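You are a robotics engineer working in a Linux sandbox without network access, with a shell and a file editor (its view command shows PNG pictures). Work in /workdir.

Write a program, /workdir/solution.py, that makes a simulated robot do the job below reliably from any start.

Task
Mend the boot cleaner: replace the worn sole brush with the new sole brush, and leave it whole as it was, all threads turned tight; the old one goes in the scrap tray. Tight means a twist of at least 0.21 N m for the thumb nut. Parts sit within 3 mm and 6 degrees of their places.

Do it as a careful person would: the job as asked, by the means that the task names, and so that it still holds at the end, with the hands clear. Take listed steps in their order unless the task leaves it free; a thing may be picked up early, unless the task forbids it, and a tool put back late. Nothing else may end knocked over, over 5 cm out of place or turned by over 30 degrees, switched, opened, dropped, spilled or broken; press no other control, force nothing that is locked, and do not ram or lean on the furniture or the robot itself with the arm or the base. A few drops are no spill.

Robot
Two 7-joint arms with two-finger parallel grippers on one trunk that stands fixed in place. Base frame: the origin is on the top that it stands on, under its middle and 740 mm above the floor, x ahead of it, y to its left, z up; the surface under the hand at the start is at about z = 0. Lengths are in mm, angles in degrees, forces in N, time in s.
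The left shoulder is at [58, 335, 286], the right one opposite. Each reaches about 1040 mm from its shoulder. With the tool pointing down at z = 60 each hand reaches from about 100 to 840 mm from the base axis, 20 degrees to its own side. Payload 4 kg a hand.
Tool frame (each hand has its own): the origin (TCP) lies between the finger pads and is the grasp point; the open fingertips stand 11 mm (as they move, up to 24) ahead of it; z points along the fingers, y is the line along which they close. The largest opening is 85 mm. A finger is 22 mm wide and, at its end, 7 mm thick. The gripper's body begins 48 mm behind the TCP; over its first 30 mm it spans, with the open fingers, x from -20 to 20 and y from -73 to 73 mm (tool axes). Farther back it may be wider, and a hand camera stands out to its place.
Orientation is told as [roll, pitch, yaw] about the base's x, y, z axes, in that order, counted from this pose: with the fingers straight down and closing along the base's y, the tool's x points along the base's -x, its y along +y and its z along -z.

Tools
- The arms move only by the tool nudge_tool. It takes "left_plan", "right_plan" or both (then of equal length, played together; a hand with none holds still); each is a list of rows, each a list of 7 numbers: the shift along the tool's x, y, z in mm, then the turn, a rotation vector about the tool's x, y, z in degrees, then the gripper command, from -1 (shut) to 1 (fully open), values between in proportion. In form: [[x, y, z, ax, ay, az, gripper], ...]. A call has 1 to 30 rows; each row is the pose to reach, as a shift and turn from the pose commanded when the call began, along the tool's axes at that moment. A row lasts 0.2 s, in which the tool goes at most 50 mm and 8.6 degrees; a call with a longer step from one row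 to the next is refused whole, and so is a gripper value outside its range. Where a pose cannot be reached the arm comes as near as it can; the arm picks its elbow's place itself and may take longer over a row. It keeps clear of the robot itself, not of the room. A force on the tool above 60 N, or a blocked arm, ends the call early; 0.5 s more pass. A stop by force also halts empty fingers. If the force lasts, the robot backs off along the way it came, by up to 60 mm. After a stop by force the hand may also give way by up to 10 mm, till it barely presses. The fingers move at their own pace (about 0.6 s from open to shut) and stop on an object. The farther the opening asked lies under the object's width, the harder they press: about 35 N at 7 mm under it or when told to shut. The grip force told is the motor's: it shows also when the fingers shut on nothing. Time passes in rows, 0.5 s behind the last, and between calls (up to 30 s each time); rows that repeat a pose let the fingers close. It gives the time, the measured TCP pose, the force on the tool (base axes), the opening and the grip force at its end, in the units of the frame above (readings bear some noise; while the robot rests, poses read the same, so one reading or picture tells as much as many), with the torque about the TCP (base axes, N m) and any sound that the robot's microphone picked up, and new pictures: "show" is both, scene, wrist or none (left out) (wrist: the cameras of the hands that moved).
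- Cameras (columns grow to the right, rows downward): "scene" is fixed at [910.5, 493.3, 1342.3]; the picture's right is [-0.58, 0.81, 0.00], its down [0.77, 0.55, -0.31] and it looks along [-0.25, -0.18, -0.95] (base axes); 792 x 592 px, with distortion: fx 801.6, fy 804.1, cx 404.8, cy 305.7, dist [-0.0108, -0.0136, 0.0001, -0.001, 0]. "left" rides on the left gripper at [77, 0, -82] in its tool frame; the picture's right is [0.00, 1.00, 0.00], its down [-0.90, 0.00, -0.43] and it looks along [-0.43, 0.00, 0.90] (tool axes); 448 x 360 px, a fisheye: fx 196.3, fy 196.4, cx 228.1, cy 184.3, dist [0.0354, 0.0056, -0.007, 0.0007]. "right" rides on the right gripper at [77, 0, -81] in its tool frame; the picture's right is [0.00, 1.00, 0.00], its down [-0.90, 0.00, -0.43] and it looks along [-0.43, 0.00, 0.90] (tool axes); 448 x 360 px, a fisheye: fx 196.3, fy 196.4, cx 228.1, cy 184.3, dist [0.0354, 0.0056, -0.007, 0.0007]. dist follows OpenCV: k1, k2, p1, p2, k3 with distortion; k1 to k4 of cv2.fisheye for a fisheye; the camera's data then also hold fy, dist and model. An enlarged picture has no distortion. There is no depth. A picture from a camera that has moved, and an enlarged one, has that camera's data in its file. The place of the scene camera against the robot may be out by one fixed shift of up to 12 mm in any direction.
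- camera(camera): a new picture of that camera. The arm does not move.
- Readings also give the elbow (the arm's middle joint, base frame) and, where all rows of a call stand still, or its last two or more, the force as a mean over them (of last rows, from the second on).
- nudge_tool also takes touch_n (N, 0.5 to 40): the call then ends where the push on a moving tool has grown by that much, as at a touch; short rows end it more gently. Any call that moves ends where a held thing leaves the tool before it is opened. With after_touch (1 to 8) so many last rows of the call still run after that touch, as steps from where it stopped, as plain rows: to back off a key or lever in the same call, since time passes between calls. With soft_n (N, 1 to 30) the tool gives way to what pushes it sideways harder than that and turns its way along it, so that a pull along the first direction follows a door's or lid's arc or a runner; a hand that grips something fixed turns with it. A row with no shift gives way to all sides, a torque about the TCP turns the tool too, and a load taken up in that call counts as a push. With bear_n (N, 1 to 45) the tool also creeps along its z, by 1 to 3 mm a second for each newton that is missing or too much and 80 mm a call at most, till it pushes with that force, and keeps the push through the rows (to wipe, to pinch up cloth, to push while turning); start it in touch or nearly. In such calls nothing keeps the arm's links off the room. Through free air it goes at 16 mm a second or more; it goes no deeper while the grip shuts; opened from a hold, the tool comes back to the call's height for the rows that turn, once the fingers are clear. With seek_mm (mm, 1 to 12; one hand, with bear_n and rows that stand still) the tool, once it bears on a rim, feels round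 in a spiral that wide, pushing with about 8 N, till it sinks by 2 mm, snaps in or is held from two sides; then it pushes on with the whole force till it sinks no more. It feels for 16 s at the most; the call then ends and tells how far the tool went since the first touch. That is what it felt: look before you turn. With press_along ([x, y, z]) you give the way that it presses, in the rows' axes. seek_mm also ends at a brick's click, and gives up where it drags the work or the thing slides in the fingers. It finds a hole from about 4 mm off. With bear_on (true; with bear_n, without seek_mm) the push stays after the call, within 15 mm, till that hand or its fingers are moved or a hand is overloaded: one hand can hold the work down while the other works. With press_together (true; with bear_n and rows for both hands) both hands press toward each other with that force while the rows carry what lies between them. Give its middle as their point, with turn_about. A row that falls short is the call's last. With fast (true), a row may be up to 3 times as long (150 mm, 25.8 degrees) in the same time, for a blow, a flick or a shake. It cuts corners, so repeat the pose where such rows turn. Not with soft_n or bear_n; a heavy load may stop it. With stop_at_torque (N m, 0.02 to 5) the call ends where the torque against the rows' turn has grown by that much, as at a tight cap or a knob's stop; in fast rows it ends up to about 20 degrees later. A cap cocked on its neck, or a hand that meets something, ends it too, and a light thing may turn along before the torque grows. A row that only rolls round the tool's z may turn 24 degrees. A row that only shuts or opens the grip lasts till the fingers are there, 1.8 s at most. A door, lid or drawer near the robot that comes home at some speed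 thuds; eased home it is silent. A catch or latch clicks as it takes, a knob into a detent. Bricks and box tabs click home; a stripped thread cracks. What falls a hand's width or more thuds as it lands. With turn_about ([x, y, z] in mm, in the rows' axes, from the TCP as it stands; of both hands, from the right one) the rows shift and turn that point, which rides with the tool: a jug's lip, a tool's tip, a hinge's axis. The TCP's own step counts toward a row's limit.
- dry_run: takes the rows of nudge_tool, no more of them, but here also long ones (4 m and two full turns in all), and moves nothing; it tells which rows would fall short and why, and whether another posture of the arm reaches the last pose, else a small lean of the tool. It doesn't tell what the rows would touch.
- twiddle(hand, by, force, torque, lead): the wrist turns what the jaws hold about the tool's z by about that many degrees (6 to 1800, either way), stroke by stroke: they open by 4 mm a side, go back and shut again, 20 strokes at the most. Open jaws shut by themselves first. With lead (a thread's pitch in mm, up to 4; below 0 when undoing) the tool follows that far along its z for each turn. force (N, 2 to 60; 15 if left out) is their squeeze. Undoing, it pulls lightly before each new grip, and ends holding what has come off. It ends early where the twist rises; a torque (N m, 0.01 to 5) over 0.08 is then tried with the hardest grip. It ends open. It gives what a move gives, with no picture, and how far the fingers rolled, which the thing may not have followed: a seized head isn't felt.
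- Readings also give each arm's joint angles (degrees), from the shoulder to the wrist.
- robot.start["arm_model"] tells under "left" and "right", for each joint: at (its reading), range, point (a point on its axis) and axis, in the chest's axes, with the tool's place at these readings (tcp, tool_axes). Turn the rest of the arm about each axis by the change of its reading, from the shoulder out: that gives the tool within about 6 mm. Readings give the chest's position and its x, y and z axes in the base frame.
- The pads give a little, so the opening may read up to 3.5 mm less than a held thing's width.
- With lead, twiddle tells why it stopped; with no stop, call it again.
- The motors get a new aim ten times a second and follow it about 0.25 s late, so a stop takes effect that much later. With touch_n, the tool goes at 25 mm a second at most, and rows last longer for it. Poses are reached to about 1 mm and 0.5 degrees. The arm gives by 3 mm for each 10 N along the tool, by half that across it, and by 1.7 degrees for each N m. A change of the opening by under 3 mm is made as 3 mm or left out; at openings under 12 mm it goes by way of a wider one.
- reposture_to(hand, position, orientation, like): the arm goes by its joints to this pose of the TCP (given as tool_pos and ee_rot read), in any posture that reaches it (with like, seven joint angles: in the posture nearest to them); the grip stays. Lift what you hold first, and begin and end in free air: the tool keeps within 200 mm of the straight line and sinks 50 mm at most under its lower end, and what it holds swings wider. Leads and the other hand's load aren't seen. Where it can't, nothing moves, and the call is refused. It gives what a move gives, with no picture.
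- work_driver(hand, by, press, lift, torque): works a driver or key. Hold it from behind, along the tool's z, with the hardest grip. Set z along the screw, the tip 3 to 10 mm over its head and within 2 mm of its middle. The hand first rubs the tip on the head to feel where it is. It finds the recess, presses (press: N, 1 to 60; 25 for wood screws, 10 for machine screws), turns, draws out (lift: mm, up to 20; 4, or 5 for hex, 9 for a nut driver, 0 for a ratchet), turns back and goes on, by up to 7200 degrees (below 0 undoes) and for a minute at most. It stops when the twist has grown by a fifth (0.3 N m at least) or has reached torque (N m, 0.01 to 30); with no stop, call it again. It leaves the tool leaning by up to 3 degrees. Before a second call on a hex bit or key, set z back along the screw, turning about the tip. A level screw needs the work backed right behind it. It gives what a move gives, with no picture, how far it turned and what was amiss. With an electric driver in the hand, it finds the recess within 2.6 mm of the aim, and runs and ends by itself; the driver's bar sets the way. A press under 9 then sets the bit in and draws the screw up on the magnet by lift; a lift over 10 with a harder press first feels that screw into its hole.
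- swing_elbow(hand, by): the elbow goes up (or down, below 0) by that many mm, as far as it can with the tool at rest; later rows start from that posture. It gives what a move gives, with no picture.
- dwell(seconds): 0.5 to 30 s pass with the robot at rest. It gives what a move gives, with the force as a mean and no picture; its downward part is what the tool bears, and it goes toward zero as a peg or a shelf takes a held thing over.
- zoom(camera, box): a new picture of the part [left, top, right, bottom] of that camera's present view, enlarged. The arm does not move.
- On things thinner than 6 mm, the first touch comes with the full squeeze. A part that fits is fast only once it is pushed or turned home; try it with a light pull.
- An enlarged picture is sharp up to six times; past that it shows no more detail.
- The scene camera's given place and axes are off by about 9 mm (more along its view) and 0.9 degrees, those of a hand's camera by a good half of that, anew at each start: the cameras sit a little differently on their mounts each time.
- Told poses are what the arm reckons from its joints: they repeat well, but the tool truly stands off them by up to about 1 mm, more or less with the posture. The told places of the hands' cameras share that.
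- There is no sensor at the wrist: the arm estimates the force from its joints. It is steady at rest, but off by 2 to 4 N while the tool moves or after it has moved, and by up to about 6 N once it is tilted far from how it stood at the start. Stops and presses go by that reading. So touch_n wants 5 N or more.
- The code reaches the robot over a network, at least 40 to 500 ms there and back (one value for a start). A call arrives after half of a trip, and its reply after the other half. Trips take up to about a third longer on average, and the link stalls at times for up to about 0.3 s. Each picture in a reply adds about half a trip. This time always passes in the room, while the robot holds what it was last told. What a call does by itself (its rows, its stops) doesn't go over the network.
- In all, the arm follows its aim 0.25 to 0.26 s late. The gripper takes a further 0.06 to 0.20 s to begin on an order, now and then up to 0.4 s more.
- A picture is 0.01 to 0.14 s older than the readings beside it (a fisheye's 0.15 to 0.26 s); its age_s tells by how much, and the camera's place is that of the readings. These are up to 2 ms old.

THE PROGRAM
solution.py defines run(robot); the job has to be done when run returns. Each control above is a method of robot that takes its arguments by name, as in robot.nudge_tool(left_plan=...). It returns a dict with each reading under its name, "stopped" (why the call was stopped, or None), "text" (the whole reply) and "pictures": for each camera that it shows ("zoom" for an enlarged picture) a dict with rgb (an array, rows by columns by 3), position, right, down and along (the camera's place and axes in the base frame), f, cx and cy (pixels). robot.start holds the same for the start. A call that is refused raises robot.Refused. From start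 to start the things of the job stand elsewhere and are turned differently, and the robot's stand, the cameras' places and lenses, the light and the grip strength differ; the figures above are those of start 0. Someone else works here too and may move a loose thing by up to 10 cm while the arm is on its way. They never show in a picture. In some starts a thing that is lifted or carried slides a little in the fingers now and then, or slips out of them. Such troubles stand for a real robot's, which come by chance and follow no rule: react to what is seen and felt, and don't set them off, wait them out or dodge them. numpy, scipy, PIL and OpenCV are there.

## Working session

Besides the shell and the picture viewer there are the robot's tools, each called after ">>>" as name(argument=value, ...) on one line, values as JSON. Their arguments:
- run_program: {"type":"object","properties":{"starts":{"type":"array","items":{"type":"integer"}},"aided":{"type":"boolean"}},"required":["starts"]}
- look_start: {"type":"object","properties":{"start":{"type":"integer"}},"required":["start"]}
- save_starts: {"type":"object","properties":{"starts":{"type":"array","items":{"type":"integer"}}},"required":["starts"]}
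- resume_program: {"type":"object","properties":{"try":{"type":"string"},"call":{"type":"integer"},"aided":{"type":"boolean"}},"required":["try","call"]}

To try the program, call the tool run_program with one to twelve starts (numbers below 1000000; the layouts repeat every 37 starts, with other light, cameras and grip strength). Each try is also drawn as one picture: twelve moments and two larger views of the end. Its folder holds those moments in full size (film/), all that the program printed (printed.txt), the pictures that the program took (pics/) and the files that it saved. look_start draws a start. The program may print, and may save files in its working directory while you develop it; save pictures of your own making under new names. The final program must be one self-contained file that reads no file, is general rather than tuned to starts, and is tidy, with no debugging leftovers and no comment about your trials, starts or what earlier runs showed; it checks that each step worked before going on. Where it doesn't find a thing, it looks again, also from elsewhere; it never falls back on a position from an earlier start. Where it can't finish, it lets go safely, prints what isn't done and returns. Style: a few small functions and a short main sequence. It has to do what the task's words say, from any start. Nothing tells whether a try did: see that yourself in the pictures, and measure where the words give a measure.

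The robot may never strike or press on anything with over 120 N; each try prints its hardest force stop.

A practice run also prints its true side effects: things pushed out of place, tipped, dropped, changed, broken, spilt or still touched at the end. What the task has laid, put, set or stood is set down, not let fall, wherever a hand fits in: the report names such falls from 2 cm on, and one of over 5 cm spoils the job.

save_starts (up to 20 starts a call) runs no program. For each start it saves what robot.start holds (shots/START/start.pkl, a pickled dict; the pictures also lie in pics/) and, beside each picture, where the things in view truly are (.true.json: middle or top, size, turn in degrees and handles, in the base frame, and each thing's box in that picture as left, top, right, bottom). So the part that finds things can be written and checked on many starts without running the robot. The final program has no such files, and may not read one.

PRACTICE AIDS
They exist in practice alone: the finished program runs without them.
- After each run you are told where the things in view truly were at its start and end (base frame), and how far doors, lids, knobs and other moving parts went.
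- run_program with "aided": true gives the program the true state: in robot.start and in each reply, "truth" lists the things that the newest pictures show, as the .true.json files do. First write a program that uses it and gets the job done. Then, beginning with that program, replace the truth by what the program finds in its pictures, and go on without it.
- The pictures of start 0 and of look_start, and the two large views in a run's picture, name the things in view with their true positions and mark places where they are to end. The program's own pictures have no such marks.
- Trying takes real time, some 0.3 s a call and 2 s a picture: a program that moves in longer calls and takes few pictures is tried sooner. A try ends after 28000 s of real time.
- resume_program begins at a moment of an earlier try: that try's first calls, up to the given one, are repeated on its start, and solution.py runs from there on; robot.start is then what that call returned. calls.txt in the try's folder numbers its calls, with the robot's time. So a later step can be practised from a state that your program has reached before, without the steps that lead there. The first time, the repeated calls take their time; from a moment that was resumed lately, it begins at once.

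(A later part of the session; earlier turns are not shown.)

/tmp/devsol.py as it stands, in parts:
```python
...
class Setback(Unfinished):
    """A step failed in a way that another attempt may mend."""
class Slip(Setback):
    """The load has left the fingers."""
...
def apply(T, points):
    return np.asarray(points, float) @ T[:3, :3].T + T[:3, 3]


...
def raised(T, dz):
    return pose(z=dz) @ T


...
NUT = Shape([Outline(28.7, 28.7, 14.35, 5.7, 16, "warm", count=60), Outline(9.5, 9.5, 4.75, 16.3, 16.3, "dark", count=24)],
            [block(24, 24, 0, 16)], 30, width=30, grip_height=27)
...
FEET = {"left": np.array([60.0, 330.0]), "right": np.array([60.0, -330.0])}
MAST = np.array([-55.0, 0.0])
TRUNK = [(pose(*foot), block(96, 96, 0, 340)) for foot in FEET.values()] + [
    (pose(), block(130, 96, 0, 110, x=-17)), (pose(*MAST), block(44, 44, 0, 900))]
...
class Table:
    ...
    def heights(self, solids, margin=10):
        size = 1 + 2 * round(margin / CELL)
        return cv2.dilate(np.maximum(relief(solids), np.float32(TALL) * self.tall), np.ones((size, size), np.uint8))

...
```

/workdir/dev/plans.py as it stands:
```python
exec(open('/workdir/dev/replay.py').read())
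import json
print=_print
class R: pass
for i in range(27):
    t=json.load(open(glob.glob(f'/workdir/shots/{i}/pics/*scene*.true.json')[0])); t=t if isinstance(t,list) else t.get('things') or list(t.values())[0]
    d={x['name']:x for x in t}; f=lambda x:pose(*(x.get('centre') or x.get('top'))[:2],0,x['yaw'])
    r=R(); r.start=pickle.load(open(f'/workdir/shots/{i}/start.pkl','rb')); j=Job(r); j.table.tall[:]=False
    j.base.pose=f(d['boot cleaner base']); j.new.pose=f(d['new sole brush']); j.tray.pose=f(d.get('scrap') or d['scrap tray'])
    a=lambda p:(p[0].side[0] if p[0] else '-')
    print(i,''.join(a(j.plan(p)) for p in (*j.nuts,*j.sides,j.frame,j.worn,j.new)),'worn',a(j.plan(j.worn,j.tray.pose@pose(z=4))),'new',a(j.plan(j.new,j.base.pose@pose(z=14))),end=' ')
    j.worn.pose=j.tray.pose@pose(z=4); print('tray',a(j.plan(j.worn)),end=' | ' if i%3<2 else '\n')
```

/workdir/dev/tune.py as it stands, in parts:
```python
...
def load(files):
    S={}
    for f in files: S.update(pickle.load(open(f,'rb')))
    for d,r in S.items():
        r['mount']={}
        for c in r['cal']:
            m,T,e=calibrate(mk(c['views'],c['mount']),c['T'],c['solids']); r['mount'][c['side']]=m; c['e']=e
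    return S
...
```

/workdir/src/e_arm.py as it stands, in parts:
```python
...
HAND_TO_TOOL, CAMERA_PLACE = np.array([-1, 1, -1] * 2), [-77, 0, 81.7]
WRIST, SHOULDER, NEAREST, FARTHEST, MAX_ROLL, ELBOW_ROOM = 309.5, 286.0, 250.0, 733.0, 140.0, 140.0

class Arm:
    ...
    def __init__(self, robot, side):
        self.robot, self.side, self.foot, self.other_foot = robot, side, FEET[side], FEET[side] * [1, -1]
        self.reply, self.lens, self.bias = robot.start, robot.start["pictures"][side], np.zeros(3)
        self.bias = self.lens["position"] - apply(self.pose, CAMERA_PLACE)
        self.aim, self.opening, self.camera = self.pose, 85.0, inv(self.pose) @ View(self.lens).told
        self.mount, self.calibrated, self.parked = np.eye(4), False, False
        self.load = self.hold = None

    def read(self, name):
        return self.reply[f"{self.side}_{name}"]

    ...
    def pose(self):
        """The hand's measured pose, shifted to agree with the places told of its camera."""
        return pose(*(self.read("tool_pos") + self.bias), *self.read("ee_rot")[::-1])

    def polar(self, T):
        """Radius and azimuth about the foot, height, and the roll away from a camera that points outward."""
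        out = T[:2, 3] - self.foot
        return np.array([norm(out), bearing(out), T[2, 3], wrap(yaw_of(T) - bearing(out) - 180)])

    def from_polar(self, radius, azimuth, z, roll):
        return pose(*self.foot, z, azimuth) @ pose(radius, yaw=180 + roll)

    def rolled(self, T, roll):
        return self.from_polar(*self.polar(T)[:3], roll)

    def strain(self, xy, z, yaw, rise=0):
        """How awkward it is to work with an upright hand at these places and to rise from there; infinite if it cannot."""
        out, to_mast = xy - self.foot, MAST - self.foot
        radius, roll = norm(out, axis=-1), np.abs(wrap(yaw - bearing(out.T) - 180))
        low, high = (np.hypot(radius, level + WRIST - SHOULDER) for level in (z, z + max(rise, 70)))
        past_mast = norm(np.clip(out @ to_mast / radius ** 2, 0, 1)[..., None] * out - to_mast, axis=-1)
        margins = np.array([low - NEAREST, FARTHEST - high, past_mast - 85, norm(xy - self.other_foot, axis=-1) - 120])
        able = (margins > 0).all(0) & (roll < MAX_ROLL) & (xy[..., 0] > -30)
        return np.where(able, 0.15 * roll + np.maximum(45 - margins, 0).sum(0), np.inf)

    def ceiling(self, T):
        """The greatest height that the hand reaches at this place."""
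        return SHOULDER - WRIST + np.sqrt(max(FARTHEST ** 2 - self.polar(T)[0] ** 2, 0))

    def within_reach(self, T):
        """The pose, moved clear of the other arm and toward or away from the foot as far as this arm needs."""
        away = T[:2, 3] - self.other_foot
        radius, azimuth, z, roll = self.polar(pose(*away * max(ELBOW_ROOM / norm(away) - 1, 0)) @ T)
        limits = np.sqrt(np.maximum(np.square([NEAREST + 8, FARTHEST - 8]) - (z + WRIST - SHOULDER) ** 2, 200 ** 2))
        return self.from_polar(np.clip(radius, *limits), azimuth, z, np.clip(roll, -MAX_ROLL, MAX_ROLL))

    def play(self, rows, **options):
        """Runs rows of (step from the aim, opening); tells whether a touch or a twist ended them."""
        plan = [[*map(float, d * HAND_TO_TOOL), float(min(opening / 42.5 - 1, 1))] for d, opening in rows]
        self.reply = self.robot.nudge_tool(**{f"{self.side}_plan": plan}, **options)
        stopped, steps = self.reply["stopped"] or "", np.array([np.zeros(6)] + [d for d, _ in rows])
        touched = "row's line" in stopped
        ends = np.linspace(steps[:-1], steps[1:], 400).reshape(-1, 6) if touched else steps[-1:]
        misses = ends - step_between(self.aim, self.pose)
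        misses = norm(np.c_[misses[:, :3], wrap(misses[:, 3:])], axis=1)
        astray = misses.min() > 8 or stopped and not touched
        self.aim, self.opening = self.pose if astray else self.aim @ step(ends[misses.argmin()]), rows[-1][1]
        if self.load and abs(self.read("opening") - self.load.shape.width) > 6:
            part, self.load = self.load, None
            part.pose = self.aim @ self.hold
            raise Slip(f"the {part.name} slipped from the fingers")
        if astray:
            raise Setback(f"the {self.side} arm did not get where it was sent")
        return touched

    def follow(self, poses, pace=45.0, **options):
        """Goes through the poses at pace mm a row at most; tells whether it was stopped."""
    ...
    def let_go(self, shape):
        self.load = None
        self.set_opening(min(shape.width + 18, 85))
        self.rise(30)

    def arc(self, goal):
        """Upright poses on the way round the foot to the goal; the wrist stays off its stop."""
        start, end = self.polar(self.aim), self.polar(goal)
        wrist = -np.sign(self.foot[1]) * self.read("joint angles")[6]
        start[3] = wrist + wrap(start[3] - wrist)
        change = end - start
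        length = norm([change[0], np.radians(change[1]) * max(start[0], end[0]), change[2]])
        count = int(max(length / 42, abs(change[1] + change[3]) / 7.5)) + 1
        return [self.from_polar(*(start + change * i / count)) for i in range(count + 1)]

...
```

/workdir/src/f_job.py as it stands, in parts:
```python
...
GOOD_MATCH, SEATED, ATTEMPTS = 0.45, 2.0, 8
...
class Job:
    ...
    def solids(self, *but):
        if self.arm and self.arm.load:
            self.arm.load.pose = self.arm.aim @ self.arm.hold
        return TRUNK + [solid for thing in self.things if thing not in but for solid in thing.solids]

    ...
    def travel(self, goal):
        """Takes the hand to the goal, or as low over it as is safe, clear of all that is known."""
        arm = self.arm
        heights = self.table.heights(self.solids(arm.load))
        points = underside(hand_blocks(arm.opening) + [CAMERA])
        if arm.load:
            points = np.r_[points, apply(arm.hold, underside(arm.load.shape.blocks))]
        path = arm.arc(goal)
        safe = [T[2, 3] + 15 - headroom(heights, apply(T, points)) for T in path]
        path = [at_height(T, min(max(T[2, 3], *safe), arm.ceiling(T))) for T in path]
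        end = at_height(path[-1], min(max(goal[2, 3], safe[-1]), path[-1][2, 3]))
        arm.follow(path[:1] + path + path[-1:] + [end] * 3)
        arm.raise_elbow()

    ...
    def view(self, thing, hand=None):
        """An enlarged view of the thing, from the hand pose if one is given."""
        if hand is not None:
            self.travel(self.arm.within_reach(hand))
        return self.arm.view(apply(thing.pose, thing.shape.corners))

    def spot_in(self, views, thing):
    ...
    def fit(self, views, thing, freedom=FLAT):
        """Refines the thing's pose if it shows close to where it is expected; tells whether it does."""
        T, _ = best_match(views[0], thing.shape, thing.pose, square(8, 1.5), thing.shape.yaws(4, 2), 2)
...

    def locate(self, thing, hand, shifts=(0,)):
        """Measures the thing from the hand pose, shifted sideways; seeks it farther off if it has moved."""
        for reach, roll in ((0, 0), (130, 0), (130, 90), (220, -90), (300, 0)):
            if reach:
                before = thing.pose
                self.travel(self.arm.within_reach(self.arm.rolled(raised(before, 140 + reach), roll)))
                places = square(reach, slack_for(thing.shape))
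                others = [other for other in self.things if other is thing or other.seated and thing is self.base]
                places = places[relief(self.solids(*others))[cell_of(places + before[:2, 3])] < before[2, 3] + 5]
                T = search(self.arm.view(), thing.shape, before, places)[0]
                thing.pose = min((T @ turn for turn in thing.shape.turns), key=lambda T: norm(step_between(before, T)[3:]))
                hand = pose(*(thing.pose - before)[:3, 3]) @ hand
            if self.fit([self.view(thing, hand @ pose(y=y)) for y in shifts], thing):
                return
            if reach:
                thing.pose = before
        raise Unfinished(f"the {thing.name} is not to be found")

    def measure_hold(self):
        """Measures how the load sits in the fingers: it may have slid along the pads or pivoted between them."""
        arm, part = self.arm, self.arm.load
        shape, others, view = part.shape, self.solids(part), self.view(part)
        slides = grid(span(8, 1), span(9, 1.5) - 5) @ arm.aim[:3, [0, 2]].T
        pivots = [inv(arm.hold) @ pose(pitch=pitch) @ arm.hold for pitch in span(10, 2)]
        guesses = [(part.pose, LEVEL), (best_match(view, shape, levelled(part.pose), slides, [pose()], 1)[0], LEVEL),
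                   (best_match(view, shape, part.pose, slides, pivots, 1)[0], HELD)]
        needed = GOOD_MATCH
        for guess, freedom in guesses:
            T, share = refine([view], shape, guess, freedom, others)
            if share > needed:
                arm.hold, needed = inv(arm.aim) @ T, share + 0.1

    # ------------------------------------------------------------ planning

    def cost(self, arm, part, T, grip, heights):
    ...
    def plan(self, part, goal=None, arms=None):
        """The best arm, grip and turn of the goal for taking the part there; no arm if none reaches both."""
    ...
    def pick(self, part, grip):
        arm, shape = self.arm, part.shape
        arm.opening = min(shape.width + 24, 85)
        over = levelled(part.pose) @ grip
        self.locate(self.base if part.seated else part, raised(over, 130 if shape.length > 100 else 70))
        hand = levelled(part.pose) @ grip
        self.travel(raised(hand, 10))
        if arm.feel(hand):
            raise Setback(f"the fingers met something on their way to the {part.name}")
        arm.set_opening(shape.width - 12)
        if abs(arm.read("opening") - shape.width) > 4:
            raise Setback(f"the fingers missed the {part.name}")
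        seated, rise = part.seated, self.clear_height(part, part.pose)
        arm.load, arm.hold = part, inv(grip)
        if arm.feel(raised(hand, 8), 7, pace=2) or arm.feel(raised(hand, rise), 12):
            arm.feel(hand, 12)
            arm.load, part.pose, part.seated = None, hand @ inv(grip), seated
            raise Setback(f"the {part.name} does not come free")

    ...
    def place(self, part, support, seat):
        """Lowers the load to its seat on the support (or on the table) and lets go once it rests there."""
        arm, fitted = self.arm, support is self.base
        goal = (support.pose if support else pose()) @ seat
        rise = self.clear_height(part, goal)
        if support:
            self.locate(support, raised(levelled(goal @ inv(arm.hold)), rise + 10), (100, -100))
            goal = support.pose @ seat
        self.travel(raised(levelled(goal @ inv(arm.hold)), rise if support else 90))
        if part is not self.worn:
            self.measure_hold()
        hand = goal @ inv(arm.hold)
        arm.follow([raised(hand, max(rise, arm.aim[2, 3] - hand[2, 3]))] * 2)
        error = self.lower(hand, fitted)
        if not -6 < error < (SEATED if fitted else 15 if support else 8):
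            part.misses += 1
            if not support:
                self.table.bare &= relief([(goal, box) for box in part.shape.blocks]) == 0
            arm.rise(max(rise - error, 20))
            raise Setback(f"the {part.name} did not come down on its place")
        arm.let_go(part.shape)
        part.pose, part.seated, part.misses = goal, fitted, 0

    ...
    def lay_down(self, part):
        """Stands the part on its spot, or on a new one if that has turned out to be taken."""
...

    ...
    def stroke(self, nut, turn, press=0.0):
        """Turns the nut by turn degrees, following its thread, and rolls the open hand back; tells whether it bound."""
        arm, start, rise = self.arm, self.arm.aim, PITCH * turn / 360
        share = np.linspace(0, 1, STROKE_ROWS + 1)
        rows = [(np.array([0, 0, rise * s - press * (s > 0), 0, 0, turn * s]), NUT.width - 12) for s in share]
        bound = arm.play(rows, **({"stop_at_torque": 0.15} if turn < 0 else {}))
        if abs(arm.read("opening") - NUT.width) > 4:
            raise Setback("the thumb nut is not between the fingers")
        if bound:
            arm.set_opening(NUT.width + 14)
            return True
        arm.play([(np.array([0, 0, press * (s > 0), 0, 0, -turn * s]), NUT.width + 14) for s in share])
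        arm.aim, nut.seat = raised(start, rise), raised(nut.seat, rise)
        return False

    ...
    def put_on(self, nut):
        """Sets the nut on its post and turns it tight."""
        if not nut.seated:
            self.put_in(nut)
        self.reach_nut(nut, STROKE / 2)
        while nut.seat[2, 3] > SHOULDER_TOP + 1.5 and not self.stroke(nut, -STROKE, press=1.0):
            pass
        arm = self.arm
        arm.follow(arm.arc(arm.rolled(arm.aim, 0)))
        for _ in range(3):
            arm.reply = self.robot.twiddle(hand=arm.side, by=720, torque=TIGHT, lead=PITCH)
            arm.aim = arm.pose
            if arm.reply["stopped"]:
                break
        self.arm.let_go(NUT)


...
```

View /tmp/m.png

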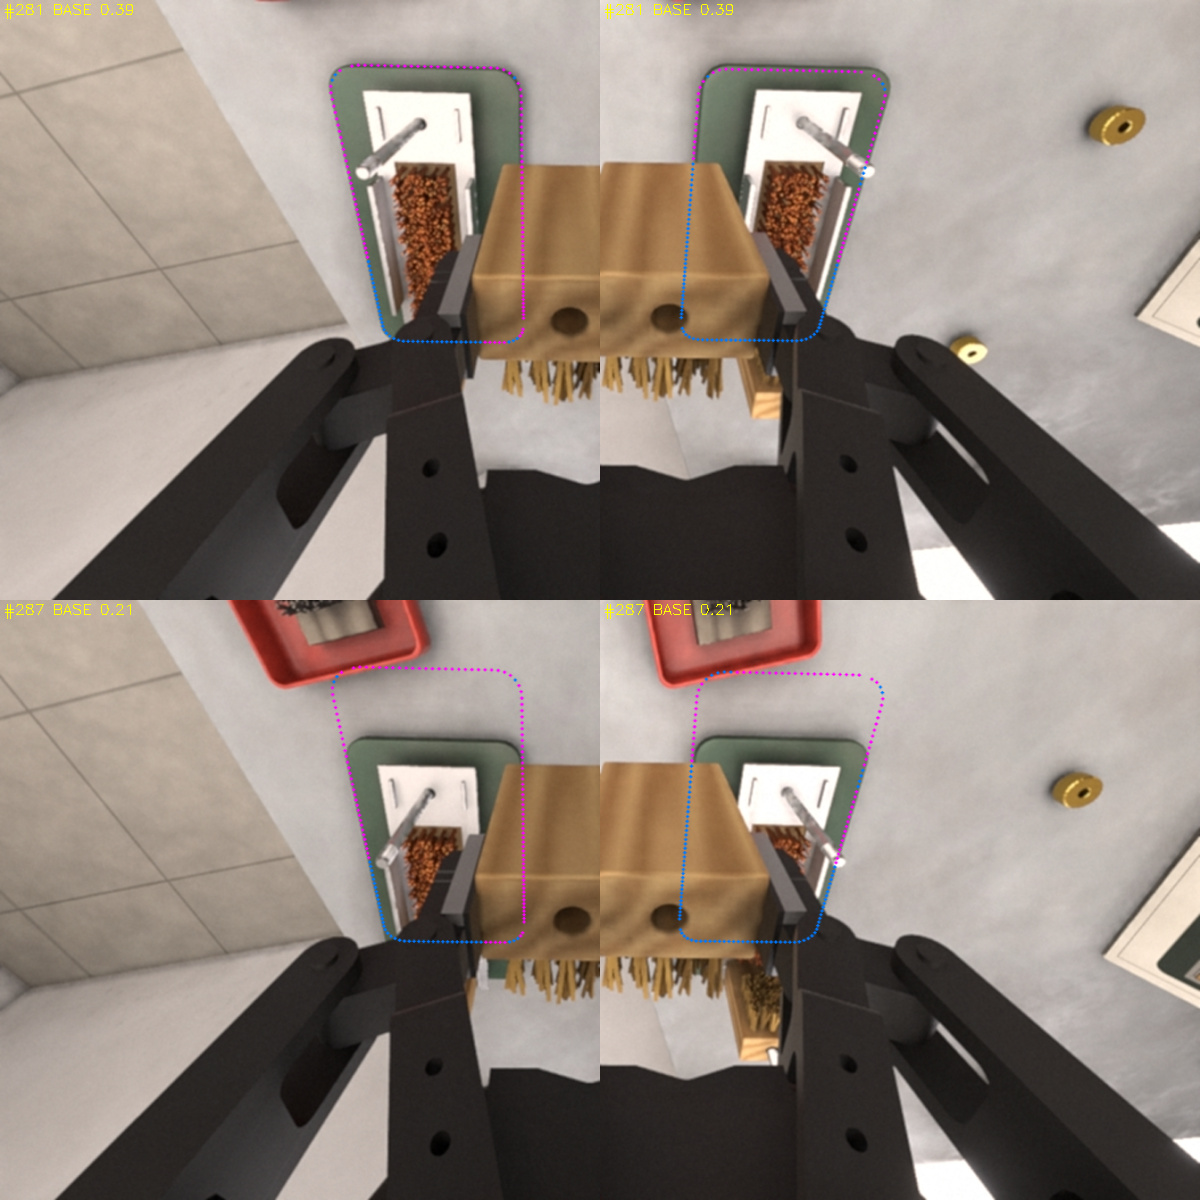

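```bash
cd /workdir; grep -l twiddle runs/*/calls.txt | head -20; for f in $(grep -l twiddle runs/*/calls.txt | tail -3); do echo $f; grep -B1 -A1 twiddle $f | cut -c1-260 | head -14; done; grep -h twiddle runs/*/log.txt runs/*/printed.txt | cut -c1-420 | tail -8
```

```text
runs/003_start0/calls.txt
runs/004_start0/calls.txt
runs/005_start0/calls.txt
runs/003_start0/calls.txt
22 21.3 s nudge_tool
23 34.3 s twiddle
24 34.5 s camera
runs/004_start0/calls.txt
5 6.1 s zoom
6 68.0 s twiddle
7 68.2 s camera
8 68.6 s zoom
9 139.1 s twiddle
10 139.3 s camera
11 139.7 s zoom
12 211.7 s twiddle
13 211.9 s camera
runs/005_start0/calls.txt
5 6.1 s zoom
6 68.0 s twiddle
7 68.2 s camera
8 68.6 s zoom
9 139.1 s twiddle
10 139.3 s camera
11 139.7 s zoom
12 211.7 s twiddle
13 211.9 s camera
--
18 224.5 s nudge_tool
19 237.2 s twiddle
20 237.5 s camera
twiddle t 34.3 p [381.4, 299.5, 119.1] r [-0.1, 0.1, 170.4] F [1.8, 0.3, -0.2] T [0.02, 0.14, 0.0] o 74.8 0.0 q [-6.9, 20.2, -15.4, 124.5, 9.1, 36.3, -5.3] STOP it turns too hard, or the strokes slip, at about 1.99 N m
twiddle t 68.0 p [381.3, 300.0, 137.2] r [0.0, 0.2, 55.5] F [1.7, -0.8, -0.9] T [0.06, 0.17, -0.07] o 44.7 0.0 q [61.5, 51.7, 96.2, 125.1, -54.5, 73.5, -175.1]  
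twiddle t 139.1 p [381.3, 300.3, 140.5] r [-0.3, 0.1, 55.3] F [1.1, 0.6, -0.8] T [-0.06, 0.23, -0.05] o 44.7 0.0 q [61.8, 51.0, 96.6, 125.1, -54.1, 73.3, -175.2]  
twiddle t 211.7 p [381.6, 300.2, 142.2] r [0.3, -0.2, 55.3] F [1.1, -0.1, 0.8] T [-0.06, 0.16, -0.07] o 44.7 0.0 q [62.2, 52.5, 97.9, 124.6, -54.0, 74.9, -175.1]  
twiddle t 237.2 p [381.6, 299.9, 147.6] r [0.0, -0.1, 40.1] F [1.0, 0.0, -1.6] T [0.0, 0.17, -0.05] o 29.6 34.4 q [62.8, 44.5, 92.0, 124.2, -49.2, 67.5, -166.3] STOP it has come off its thread and is still held
```

```bash
cd /workdir; cut -c1-330 runs/005_start0/printed.txt | head -30; ls runs/005_start0 runs/004_start0 | head -30; grep -n twiddle runs/005_start0/*.py runs/003_start0/*.py 2>/dev/null | cut -c1-200
```

```text
go t 217.8 p [381.7, 300.6, 142.9] r [-0.2, 0.0, -69.8] F [1.3, 0.2, -0.5] T [-0.03, 0.15, 0.02] o 48.1 0.0 q [56.2, 28.5, 70.4, 124.4, -35.2, 51.2, -74.5]  
     ["left joints allow a turn about the tool's z of: [360.0, -140.0]"]
go t 221.8 p [381.5, 300.3, 142.3] r [-0.3, 0.1, 165.9] F [1.1, 0.3, -0.1] T [0.02, 0.13, 0.06] o 48.1 0.0 q [33.7, 17.8, 35.4, 124.1, -14.9, 42.1, 25.6]  
     ["left joints allow a turn about the tool's z of: [250.0, -270.0]"]
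go t 224.5 p [381.7, 300.2, 142.6] r [-0.1, 0.0, 90.0] F [2.8, 1.6, -0.6] T [-0.24, 0.36, -0.07] o 48.1 0.1 q [19.1, 16.3, 17.2, 123.5, -7.2, 41.1, 92.9]  
     ["left joints allow a turn about the tool's z of: [170.0, -340.0]"]
twiddle t 237.2 p [381.6, 299.9, 147.6] r [0.0, -0.1, 40.1] F [1.0, 0.0, -1.6] T [0.0, 0.17, -0.05] o 29.6 34.4 q [62.8, 44.5, 92.0, 124.2, -49.2, 67.5, -166.3] STOP it has come off its thread and is still held
     ['fingers rolled: -310.0', 'strokes: 2', 'stopped: it has come off its thread and is still held']
   TRUTH thumb nut [575.0, 251.0, 117.0] 166.0 0
   TRUTH thumb nut [381.0, 299.0, 130.0] 95.0 0
runs/004_start0:
calls.txt
e0.pkl
e1.pkl
f0.pkl
f1.pkl
f2.pkl
film
film.png
pics
printed.txt
solution.py

runs/005_start0:
calls.txt
f0.pkl
film
film.png
pics
printed.txt
solution.py
runs/005_start0/solution.py:63:        r=a.call('twiddle',hand='left',by=-1800,force=30,lead=-1.25)
runs/003_start0/solution.py:66:    a.call('twiddle',hand='left',by=-1800,force=30,lead=-1.25)
```

```bash
cd /workdir; python3 - <<'E'
p='src/e_arm.py'; s=open(p).read()
s=s.replace('''touched = "row's line" in stopped''','''touched = "force on the tool changed" in stopped or "torque grew" in stopped''')
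open(p,'w').write(s)
p='src/f_job.py'; s=open(p).read()
s=s.replace('''        if self.arm and self.arm.load:
            self.arm.load.pose = self.arm.aim @ self.arm.hold
        return TRUNK + [solid for thing in self.things if thing not in but for solid in thing.solids]''',
'''        """The room taken by the trunk and by the things that are not in a hand."""
        but += tuple(arm.load for arm in self.arms)
        return TRUNK + [solid for thing in self.things if thing not in but for solid in thing.solids]''')
s=s.replace("self.table.heights(self.solids(arm.load))","self.table.heights(self.solids())")
s=s.replace('''        if hand is not None:
            self.travel(self.arm.within_reach(hand))
        return self.arm.view(apply(thing.pose, thing.shape.corners))
''','''        arm = self.arm
        if hand is not None:
            self.travel(arm.within_reach(hand))
        view = arm.view(apply(thing.pose, thing.shape.corners))
        view.solids += arm.load.solids if arm.load not in (None, thing) else []
        return view
''')
s=s.replace('''                self.travel(self.arm.within_reach(self.arm.rolled(raised(before, 140 + reach), roll)))
''','''                lookout = self.arm.rolled(raised(before, 140 + reach), roll) @ pose(60, 150 * bool(self.arm.load))
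                self.travel(self.arm.within_reach(lookout))
''')
s=s.replace('''        """Measures how the load sits in the fingers: it may have slid along the pads or pivoted between them."""
        arm, part = self.arm, self.arm.load
        shape, others, view = part.shape, self.solids(part), self.view(part)''','''        """Measures how the load sits in the fingers, where it may slide or pivot; tells whether it showed there."""
        arm, part = self.arm, self.arm.load
        if part is self.worn:
            return True
        shape, others, view = part.shape, self.solids(), self.view(part)''')
s=s.replace('''share + 0.1

''','''share + 0.1
        return needed > GOOD_MATCH

''')
s=s.replace('''        arm.load, arm.hold = part, inv(grip)
''','''        arm.load, arm.hold = part, inv(grip)
        if not seated and not self.measure_hold():
            arm.load = None
            raise Setback(f"the {part.name} is not held as planned")
''')
s=s.replace('''        if part is not self.worn:
            self.measure_hold()
''','''        if not self.measure_hold() and fitted:
            part.misses += 1
            raise Setback(f"the {part.name} sits awry in the fingers")
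''')
s=s.replace('''        goal = (support.pose if support else pose()) @ seat
        arm, grip, turn = self.plan(part, goal, [self.arm]''','''        if support and part.misses > 1 and self.arm.load:
            self.lay_down(part)
        goal = (support.pose if support else pose()) @ seat
        arm, grip, turn = self.plan(part, goal, [self.arm]''')
s=s.replace('{"stop_at_torque": 0.15}','{"stop_at_torque": 0.6}').replace("SHOULDER_TOP + 1.5 and","SHOULDER_TOP + 2 and")
s=s.replace('''        arm.follow(arm.arc(arm.rolled(arm.aim, 0)))
''','').replace("by=720","by=900")
open(p,'w').write(s)
p='src/e_arm.py'; s=open(p).read()
s=s.replace('''        if self.load and abs(self.read("opening") - self.load.shape.width) > 6:
            part, self.load = self.load, None
            part.pose = self.aim @ self.hold
            raise Slip(f"the {part.name} slipped from the fingers")
''','''        if part := self.load:
            part.pose = self.aim @ self.hold
            if abs(self.read("opening") - part.shape.width) > 6:
                self.load = None
                raise Slip(f"the {part.name} slipped from the fingers")
''')
open(p,'w').write(s)
E
python3 dev/build.py
```

```text
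(no output)
```

>>> run_program(starts=[37,1,8,9], aided=true)

```text
start 37: the program ran to its end; ended at 1098 s after 390 calls; force stops 0; side effects: none; picture: runs/016_start37/film.png
truly, at the start (base frame, mm): boot cleaner base middle [478.0, 276.0, 62.0], turned 166.0 degrees; keeper frame middle [478.0, 276.0, 42.0], turned 166.0 degrees; new sole brush middle [220.0, 238.0, 20.0], turned 137.0 degrees; side brush middle [564.0, 254.0, 71.0], turned 166.0 degrees; side brush middle [393.0, 297.0, 71.0], turned -14.0 degrees; thumb nut middle [575.0, 251.0, 117.0], turned 166.0 degrees; thumb nut middle [381.0, 300.0, 117.0], turned 166.0 degrees; worn sole brush middle [478.0, 276.0, 34.0], turned 166.0 degrees; scrap top [780.0, 275.0, 4.0], turned 180.0 degrees; leaflet middle [459.0, -227.0, 133.0], turned 165.0 degrees
truly, at the end (base frame, mm): boot cleaner base middle [478.0, 276.0, 62.0], turned 166.0 degrees; keeper frame middle [479.0, 275.0, 42.0], turned 166.0 degrees; new sole brush middle [478.0, 275.0, 34.0], turned -14.0 degrees; side brush middle [564.0, 254.0, 71.0], turned 166.0 degrees; side brush middle [393.0, 297.0, 71.0], turned -12.0 degrees; thumb nut middle [575.0, 251.0, 117.0], turned 119.0 degrees; thumb nut middle [381.0, 300.0, 117.0], turned 144.0 degrees; worn sole brush middle [779.0, 274.0, 24.0], turned -179.0 degrees; scrap top [780.0, 275.0, 4.0], turned 180.0 degrees; scrap tray middle [780.0, 275.0, 15.0], turned 180.0 degrees
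>> the thumb nut slipped from the fingers; trying again
>> The boot cleaner is mended.
calls 390 time 1097.8 cpu 22

start 1: the program ran to its end; ended at 1011 s after 354 calls; force stops 0; side effects: none; picture: runs/016_start1/film.png
truly, at the start (base frame, mm): boot cleaner base middle [209.0, -38.0, 62.0], turned 95.0 degrees; keeper frame middle [209.0, -38.0, 42.0], turned 95.0 degrees; new sole brush middle [216.0, 288.0, 20.0], turned -20.0 degrees; side brush middle [217.0, -125.0, 71.0], turned 95.0 degrees; side brush middle [201.0, 50.0, 71.0], turned -85.0 degrees; thumb nut middle [218.0, -137.0, 117.0], turned 95.0 degrees; thumb nut middle [200.0, 62.0, 117.0], turned 95.0 degrees; worn sole brush middle [209.0, -38.0, 34.0], turned 95.0 degrees; scrap top [275.0, -380.0, 4.0], turned 90.0 degrees; scrap tray middle [275.0, -380.0, 15.0], turned 90.0 degrees
truly, at the end (base frame, mm): boot cleaner base middle [209.0, -38.0, 62.0], turned 95.0 degrees; keeper frame middle [209.0, -37.0, 42.0], turned 95.0 degrees; new sole brush middle [208.0, -38.0, 34.0], turned -85.0 degrees; side brush middle [216.0, -125.0, 71.0], turned 96.0 degrees; side brush middle [201.0, 50.0, 71.0], turned -87.0 degrees; thumb nut middle [218.0, -137.0, 117.0], turned 82.0 degrees; thumb nut middle [200.0, 62.0, 117.0], turned 74.0 degrees; worn sole brush middle [273.0, -381.0, 24.0], turned 90.0 degrees; scrap top [275.0, -380.0, 4.0], turned 90.0 degrees; scrap tray middle [275.0, -380.0, 15.0], turned 90.0 degrees; leaflet middle [-181.0, -12.0, 133.0], turned 87.0 degrees
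>> The boot cleaner is mended.
calls 354 time 1010.9 cpu 21

start 8: the program ran to its end; ended at 402 s after 133 calls; force stops 0; side effects: none; picture: runs/016_start8/film.png
truly, at the start (base frame, mm): boot cleaner base middle [232.0, -233.0, 62.0], turned 93.0 degrees; keeper frame middle [232.0, -233.0, 42.0], turned 93.0 degrees; new sole brush middle [242.0, 28.0, 20.0], turned 60.0 degrees; side brush middle [236.0, -321.0, 71.0], turned 93.0 degrees; side brush middle [228.0, -144.0, 71.0], turned -87.0 degrees; thumb nut middle [236.0, -332.0, 117.0], turned 93.0 degrees; thumb nut middle [228.0, -133.0, 117.0], turned 93.0 degrees; worn sole brush middle [232.0, -233.0, 34.0], turned 93.0 degrees; scrap top [225.0, -530.0, 4.0], turned 90.0 degrees; scrap tray middle [225.0, -530.0, 15.0], turned 90.0 degrees
truly, at the end (base frame, mm): boot cleaner base middle [232.0, -233.0, 62.0], turned 93.0 degrees; keeper frame middle [232.0, -233.0, 42.0], turned 93.0 degrees; new sole brush middle [242.0, 28.0, 20.0], turned 60.0 degrees; side brush middle [236.0, -321.0, 72.0], turned 93.0 degrees; side brush middle [228.0, -144.0, 72.0], turned -87.0 degrees; thumb nut middle [316.0, -49.0, 8.0], turned 118.0 degrees; thumb nut middle [15.0, -205.0, 8.0], turned -12.0 degrees; worn sole brush middle [232.0, -233.0, 34.0], turned 93.0 degrees; scrap top [225.0, -530.0, 4.0], turned 90.0 degrees
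>> the left arm did not get where it was sent; trying again
>> the left arm did not get where it was sent; trying again
>> the left arm did not get where it was sent; trying again
>> the left arm did not get where it was sent; trying again
>> the left arm did not get where it was sent; trying again
>> the left arm did not get where it was sent; trying again
>> the left arm did not get where it was sent; trying again
>> the left arm did not get where it was sent; trying again
>> Stopped: the side brush could not be brought to its place. Not done: lay down the side brush, lay down the side brush, lay down the keeper frame, discard the worn sole brush, put in the new sole brush, put in the keeper frame, put in the side brush, put in the side brush, put on the thumb nut, put on the thumb nut.
calls 133 time 401.5 cpu 16

start 9: the program ran to its end; ended at 800 s after 299 calls; force stops 0; side effects: none; picture: runs/016_start9/film.png
truly, at the start (base frame, mm): boot cleaner base middle [210.0, 40.0, 62.0], turned 22.0 degrees; keeper frame middle [210.0, 40.0, 42.0], turned 22.0 degrees; new sole brush middle [326.0, 284.0, 20.0], turned -134.0 degrees; side brush middle [128.0, 7.0, 71.0], turned 22.0 degrees; side brush middle [292.0, 73.0, 71.0], turned -158.0 degrees; thumb nut middle [118.0, 2.0, 117.0], turned 22.0 degrees; thumb nut middle [303.0, 77.0, 117.0], turned 22.0 degrees; worn sole brush middle [210.0, 40.0, 34.0], turned 22.0 degrees; scrap top [375.0, -280.0, 4.0], turned 90.0 degrees; scrap tray middle [375.0, -280.0, 15.0], turned 90.0 degrees
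truly, at the end (base frame, mm): boot cleaner base middle [210.0, 40.0, 62.0], turned 22.0 degrees; keeper frame middle [210.0, 40.0, 42.0], turned 22.0 degrees; new sole brush middle [211.0, 39.0, 34.0], turned -158.0 degrees; side brush middle [129.0, 6.0, 72.0], turned 21.0 degrees; side brush middle [292.0, 74.0, 72.0], turned -159.0 degrees; thumb nut middle [441.0, -9.0, 8.0], turned -31.0 degrees; thumb nut middle [399.0, 99.0, 8.0], turned 31.0 degrees; worn sole brush middle [375.0, -280.0, 24.0], turned 90.0 degrees; scrap top [375.0, -280.0, 4.0], turned 90.0 degrees; scrap tray middle [375.0, -280.0, 15.0], turned 90.0 degrees
>> the right arm did not get where it was sent; trying again
>> the right arm did not get where it was sent; trying again
>> the right arm did not get where it was sent; trying again
>> the right arm did not get where it was sent; trying again
>> the right arm did not get where it was sent; trying again
>> the right arm did not get where it was sent; trying again
>> the right arm did not get where it was sent; trying again
>> the right arm did not get where it was sent; trying again
>> Stopped: the thumb nut could not be brought to its place. Not done: put on the thumb nut, put on the thumb nut.
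calls 299 time 799.7 cpu 20
```

```bash
cd /workdir; grep -h -B2 twiddle runs/016_start37/log.txt runs/016_start1/log.txt | sed -e "s/  */ /g" | grep -E "twiddle|stop_at" | cut -c1-400; for s in 8 9; do echo == $s; grep -m1 -B9 -A6 "did not get" runs/016_start$s/log.txt | grep -v zoom| sed -e "s/  */ /g; s/\[ /[/g" | cut -c1-380; done; python3 dev/events.py runs/016*;  grep -B3 -A12 "slipped" runs/016_start37/log.txt | grep -v zoom| sed -e "s/  */ /g; s/\[ /[/g" | cut -c1-200
```

```text
 #344 l 19 {'stop_at_torque': 0.6} t901.9 p[381.7 300.8 138.2] r[ 0.1 -0.2 49.2] F[-2.1 0.3 2.8] Tz0.04 o30.1/33.7 q3,7 -55,92 
 #346 l twiddle {'by': 900, 'torque': 0.3, 'lead': 1.25} t938.9 p[381.3 301. 136.6] r[ 0.2 -0.1 129.4] F[ 0.1 -1.1 0.1] Tz-0.12 o44.5/0.1 q3,7 5,48 ['fingers rolled: 400.0', 'strokes: 4', 'stopped: the twist at the wrist rose to the torque asked for']
 #385 l 19 {'stop_at_torque': 0.6} t1051.7 p[575. 252. 138.2] r[-0.1 0.1 45.3] F[ 0.3 -2.5 5.3] Tz-0.12 o29.4/34.0 q3,7 -32,108 
 #387 l twiddle {'by': 900, 'torque': 0.3, 'lead': 1.25} t1090.2 p[575.7 251.7 136.8] r[ 0.1 -0.3 103.8] F[-1.2 -1.5 -1. ] Tz-0.13 o44.5/0.2 q3,7 -17,57 ['fingers rolled: 421.0', 'strokes: 4', 'stopped: the twist at the wrist rose to the torque asked for']
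 #308 l 19 {'stop_at_torque': 0.6} t819.7 p[200.7 61.6 137.9] r[ 0.1 0.1 -8. ] F[-1.2 3. 4.7] Tz0.13 o29.2/35.8 q3,7 -60,90 
 #310 l twiddle {'by': 900, 'torque': 0.3, 'lead': 1.25} t857.4 p[200.6 61.9 136.4] r[ 0.2 0.2 59. ] F[ 1.8 1.8 -0.4] Tz-0.02 o45.2/0.1 q3,7 -6,57 ['fingers rolled: 400.0', 'strokes: 4', 'stopped: the twist at the wrist rose to the torque asked for']
 #349 l 19 {'stop_at_torque': 0.6} t967.4 p[ 217.1 -137.1 138.1] r[ -0.2 0.1 -17.4] F[-1.7 -0.9 0.5] Tz-0.03 o29.6/35.8 q3,7 -38,103 
 #351 l twiddle {'by': 900, 'torque': 0.3, 'lead': 1.25} t1003.8 p[ 218.6 -137.3 136.7] r[ 0. 0. 67.1] F[ 1.5 1. -0.1] Tz-0.03 o44.4/0.0 q3,7 -19,30 ['fingers rolled: 400.0', 'strokes: 4', 'stopped: the twist at the wrist rose to the torque asked for']
== 8
 #105 l 2 {'touch_n': 6.0} t360.8 p[13.8 -205.2 32.9] r[0. -0.2 15.2] F[0.6 0.4 -0.2] Tz0.22 o30.0/35.8 q3,7 -18,55 
 #106 l 11 {'touch_n': 6.0} t362.9 p[13.5 -205.2 27.8] r[0. -0.2 15.2] F[0.8 0.5 0.9] Tz0.17 o30.0/36.2 q3,7 -18,55 ['STOP7 touch']
 lowered thumb nut off [-0. -0.2 0.6 0. -0.2 0.2]
 #107 l 1 t364.0 p[13.5 -205.2 27.7] r[0. -0.2 15.2] F[0.8 0.1 0.7] Tz0.17 o48.0/0.0 q3,7 -18,55 
 #108 l 1 {'touch_n': 15} t366.0 p[13.3 -205. 57.9] r[-0.1 -0.1 15.2] F[1.1 0.1 -2.7] Tz0.15 o48.0/0.1 q3,7 -19,55 
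move side brush
pick side brush
locate base
 #109 l 21 t367.5 p[14. -205.4 211.7] r[-0.1 -0.1 15.2] F[-0.1 -0.7 -1.6] Tz0.16 o74.1/0.1 q3,7 -24,59 ['left hand out of reach, approached as far as the arm can: row 4 (row 4: the arm would meet the other arm; short by 25.0 mm and 0.0 degrees)']
>> the left arm did not get where it was sent; trying again
 #110 l 1 t368.6 p[13.8 -205.4 211.4] r[-0.1 -0.1 15.2] F[-0.3 -0.8 -1.8] Tz0.16 o68.1/0.0 q3,7 -23,59 
 #111 l 1 {'touch_n': 15} t370.6 p[13.7 -204.9 241.4] r[-0.1 -0.1 15.2] F[-0.2 -0.6 -2. ] Tz0.01 o68.1/0.1 q3,7 -24,59 
move side brush
pick side brush
locate base
 #112 l 20 t372.9 p[79.9 -259.2 369.6] r[0.3 0.1 41.7] F[0.3 -0.6 -1.7] Tz0.11 o74.1/0.0 q3,7 -18,46 ['left hand out of reach, approached as far as the arm can: row 8 (row 8: the arm would meet the other arm; short by 4.0 mm and 1.0 degrees)']
== 9
 fit#265 NUT [440.4 -10.1 0.1 -30. -0.4 0. ] share 1.00
 hold change [-0.3 1.5 0.3 0. 0. -0. ] now [-0.3 1.5 -26.7 120. 0. 0. ]
 #266 r 5 {'touch_n': 7} t717.4 p[440.8 -10.1 34.6] r[0.1 -0.1 -150. ] F[1.3 0.5 -2.6] Tz-0.04 o30.0/39.0 q3,7 24,11 
 #267 r 1 {'touch_n': 12} t718.5 p[440.5 -10.2 41.8] r[0.1 -0.1 -150. ] F[1.7 -0.5 -0.8] Tz0.01 o30.0/38.8 q3,7 24,10 
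place thumb nut base
locate base
 #268 r 14 t722.1 p[213.2 -11.4 171.1] r[-0.1 0. -98.8] F[0.7 -0.5 -1. ] Tz-0.07 o30.0/38.8 q3,7 15,24 
 #270 r 20 t726.2 p[212.7 -12. 537.6] r[0. 0.4 -98.8] F[0.6 -0.4 -1.1] Tz0.03 o30.0/38.7 q3,7 -1,17 ['right hand out of reach, approached as far as the arm can: row 9 (row 9: joint 6 at its end (1 is at the shoulder); short by 36.0 mm and 0.0 degrees)']
>> the right arm did not get where it was sent; trying again
put_on thumb nut
move thumb nut base
place thumb nut base
locate base
 #271 r 15 t730.0 p[212.9 -12.1 171.3] r[-0.1 -0.1 -98.7] F[1.1 0.8 -0.4] Tz-0.08 o30.0/38.8 q3,7 -1,17 
016_start37 58 LOST thumb nut [575. 252. 142.   0.] [401. 121.   8.   0.] t 200.3 stopped in row 10 (left hand): the held thing left the tool; the commanded pose is now the
016_start37 158 slide keeper frame [  1.   1. -13.   0.] [  1.   0. -19.   0.] z 95 
016_start37 172 slide worn sole brush [-15.   1.  -6.   0.] [-15.   1. -10.   4.] z 106 
016_start37 185 slide worn sole brush [-15.   2.  -9.   3.] [-15.   1.  -8.   0.] z 24 stopped in row 8 (left hand): the force on the tool changed 
/016_start9 209 slide keeper frame [  0.   0. -13.   0.] [  0.   0. -13.   3.] z 118 stopped in row 2 (right hand): the force on the tool changed
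/016_start9 210 slide keeper frame [  0.   0. -13.   3.] [ -0.  -0. -13.   0.] z 42 stopped in row 2 (right hand): it sank and bears again, or i
 #57 l 1 {'touch_n': 12} t197.7 p[574.7 252.8 162.7] r[0.2 0. 166.5] F[-0.8 -0.4 -0.7] Tz-0.3 o30.1/34.0 q3,7 -2,4 
place thumb nut
 #58 l 17 t200.3 p[354.4 109.2 166.2] r[-0.1 0.1 143.5] F[1.3 -0.4 0.1] Tz-0.09 o18.2/0.0 q3,7 -11,-5 ['heard: thud', 'STOP10 the held thing left the tool']
>> the thumb nut slipped from the fingers; trying again
 #59 l 1 t201.7 p[354.3 109.2 165.9] r[0. 0. 143.5] F[-0.2 -1. 0.4] Tz0.03 o48.3/0.1 q3,7 -11,-5 
 #60 l 1 {'touch_n': 15} t203.7 p[354.6 108.7 196. ] r[0. 0.1 143.5] F[-0.5 0.4 0.3] Tz-0.28 o48.3/0.1 q3,7 -12,-4 
retrieve thumb nut
take_off thumb nut
move thumb nut
pick thumb nut
locate thumb nut
 #61 l 9 t206.4 p[354.6 109.2 97. ] r[0. 0.1 143.5] F[-0.2 0.7 1.7] Tz-0.03 o54.4/0.1 q3,7 -10,-8 
 fit#62 NUT [349.1 104.1 0. 143.5 0. 0. ] share 0.00
 #63 l 11 t209.8 p[306.4 145. 270. ] r[0. 0.1 143.5] F[0.7 -1. -0.1] Tz-0.05 o54.4/0.2 q3,7 -13,-1 
 #64 camera {'camera': 'left'}
```

```bash
cd /workdir; python3 - <<'E'
p='src/e_arm.py'; s=open(p).read()
s=s.replace("140.0, 140.0","140.0, 180.0")
s=s.replace("self.robot, self.side, self.foot, self.other_foot = robot, side, FEET[side], FEET[side] * [1, -1]","self.robot, self.side, self.foot, self.other_arm = robot, side, FEET[side], FEET[side] * [0, -1]")
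s=s.replace('''        margins = np.array([low - NEAREST, FARTHEST - high, past_mast - 85, norm(xy - self.other_foot, axis=-1) - 120])
''','''        past_other = norm(xy - self.other_arm, axis=-1)
        margins = np.array([low - NEAREST, FARTHEST - high, past_mast - 85, past_other - ELBOW_ROOM])
''')
s=s.replace('''        return SHOULDER - WRIST + np.sqrt(max(FARTHEST ** 2 - self.polar(T)[0] ** 2, 0))
''','''        return SHOULDER - WRIST + np.sqrt(np.clip(FARTHEST ** 2 - self.polar(T)[0] ** 2, 0, 500 ** 2))

    def past_other_arm(self, T):
        away = T[:2, 3] - self.other_arm
        return pose(*away * max(ELBOW_ROOM / norm(away) - 1, 0)) @ T
''')
s=s.replace('''        away = T[:2, 3] - self.other_foot
        radius, azimuth, z, roll = self.polar(pose(*away * max(ELBOW_ROOM / norm(away) - 1, 0)) @ T)
''','''        radius, azimuth, z, roll = self.polar(self.past_other_arm(T))
''')
s=s.replace("return [self.from_polar(*(start + change * i / count)) for i in range(count + 1)]","return [self.past_other_arm(self.from_polar(*(start + change * i / count))) for i in range(count + 1)]")
open(p,'w').write(s)
p='src/f_job.py'; s=open(p).read()
s=s.replace('''            if self.fit([self.view(thing, hand @ pose(y=y)) for y in shifts], thing):''','''            hands = [H for H in (hand @ pose(y=y) for y in shifts) if norm(H[:2, 3] - MAST) > 150] or [hand]
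            if self.fit([self.view(thing, H) for H in hands], thing):''')
s=s.replace('''            if arm.reply["stopped"]:
                break
        self.arm.let_go(NUT)
''','''            if "rose to the torque" in (arm.reply["stopped"] or ""):
                return arm.let_go(NUT)
        raise Setback("the thumb nut did not come tight")
''')
open(p,'w').write(s)
E
python3 dev/plans.py | grep -o "[0-9]* [lr-]* worn . new . tray ." | grep -e "-"; python3 dev/build.py
```

```text
0 llllllr worn l new - tray l
8 llrlllr worn - new l tray r
14 rlrrll- worn r new - tray r
```

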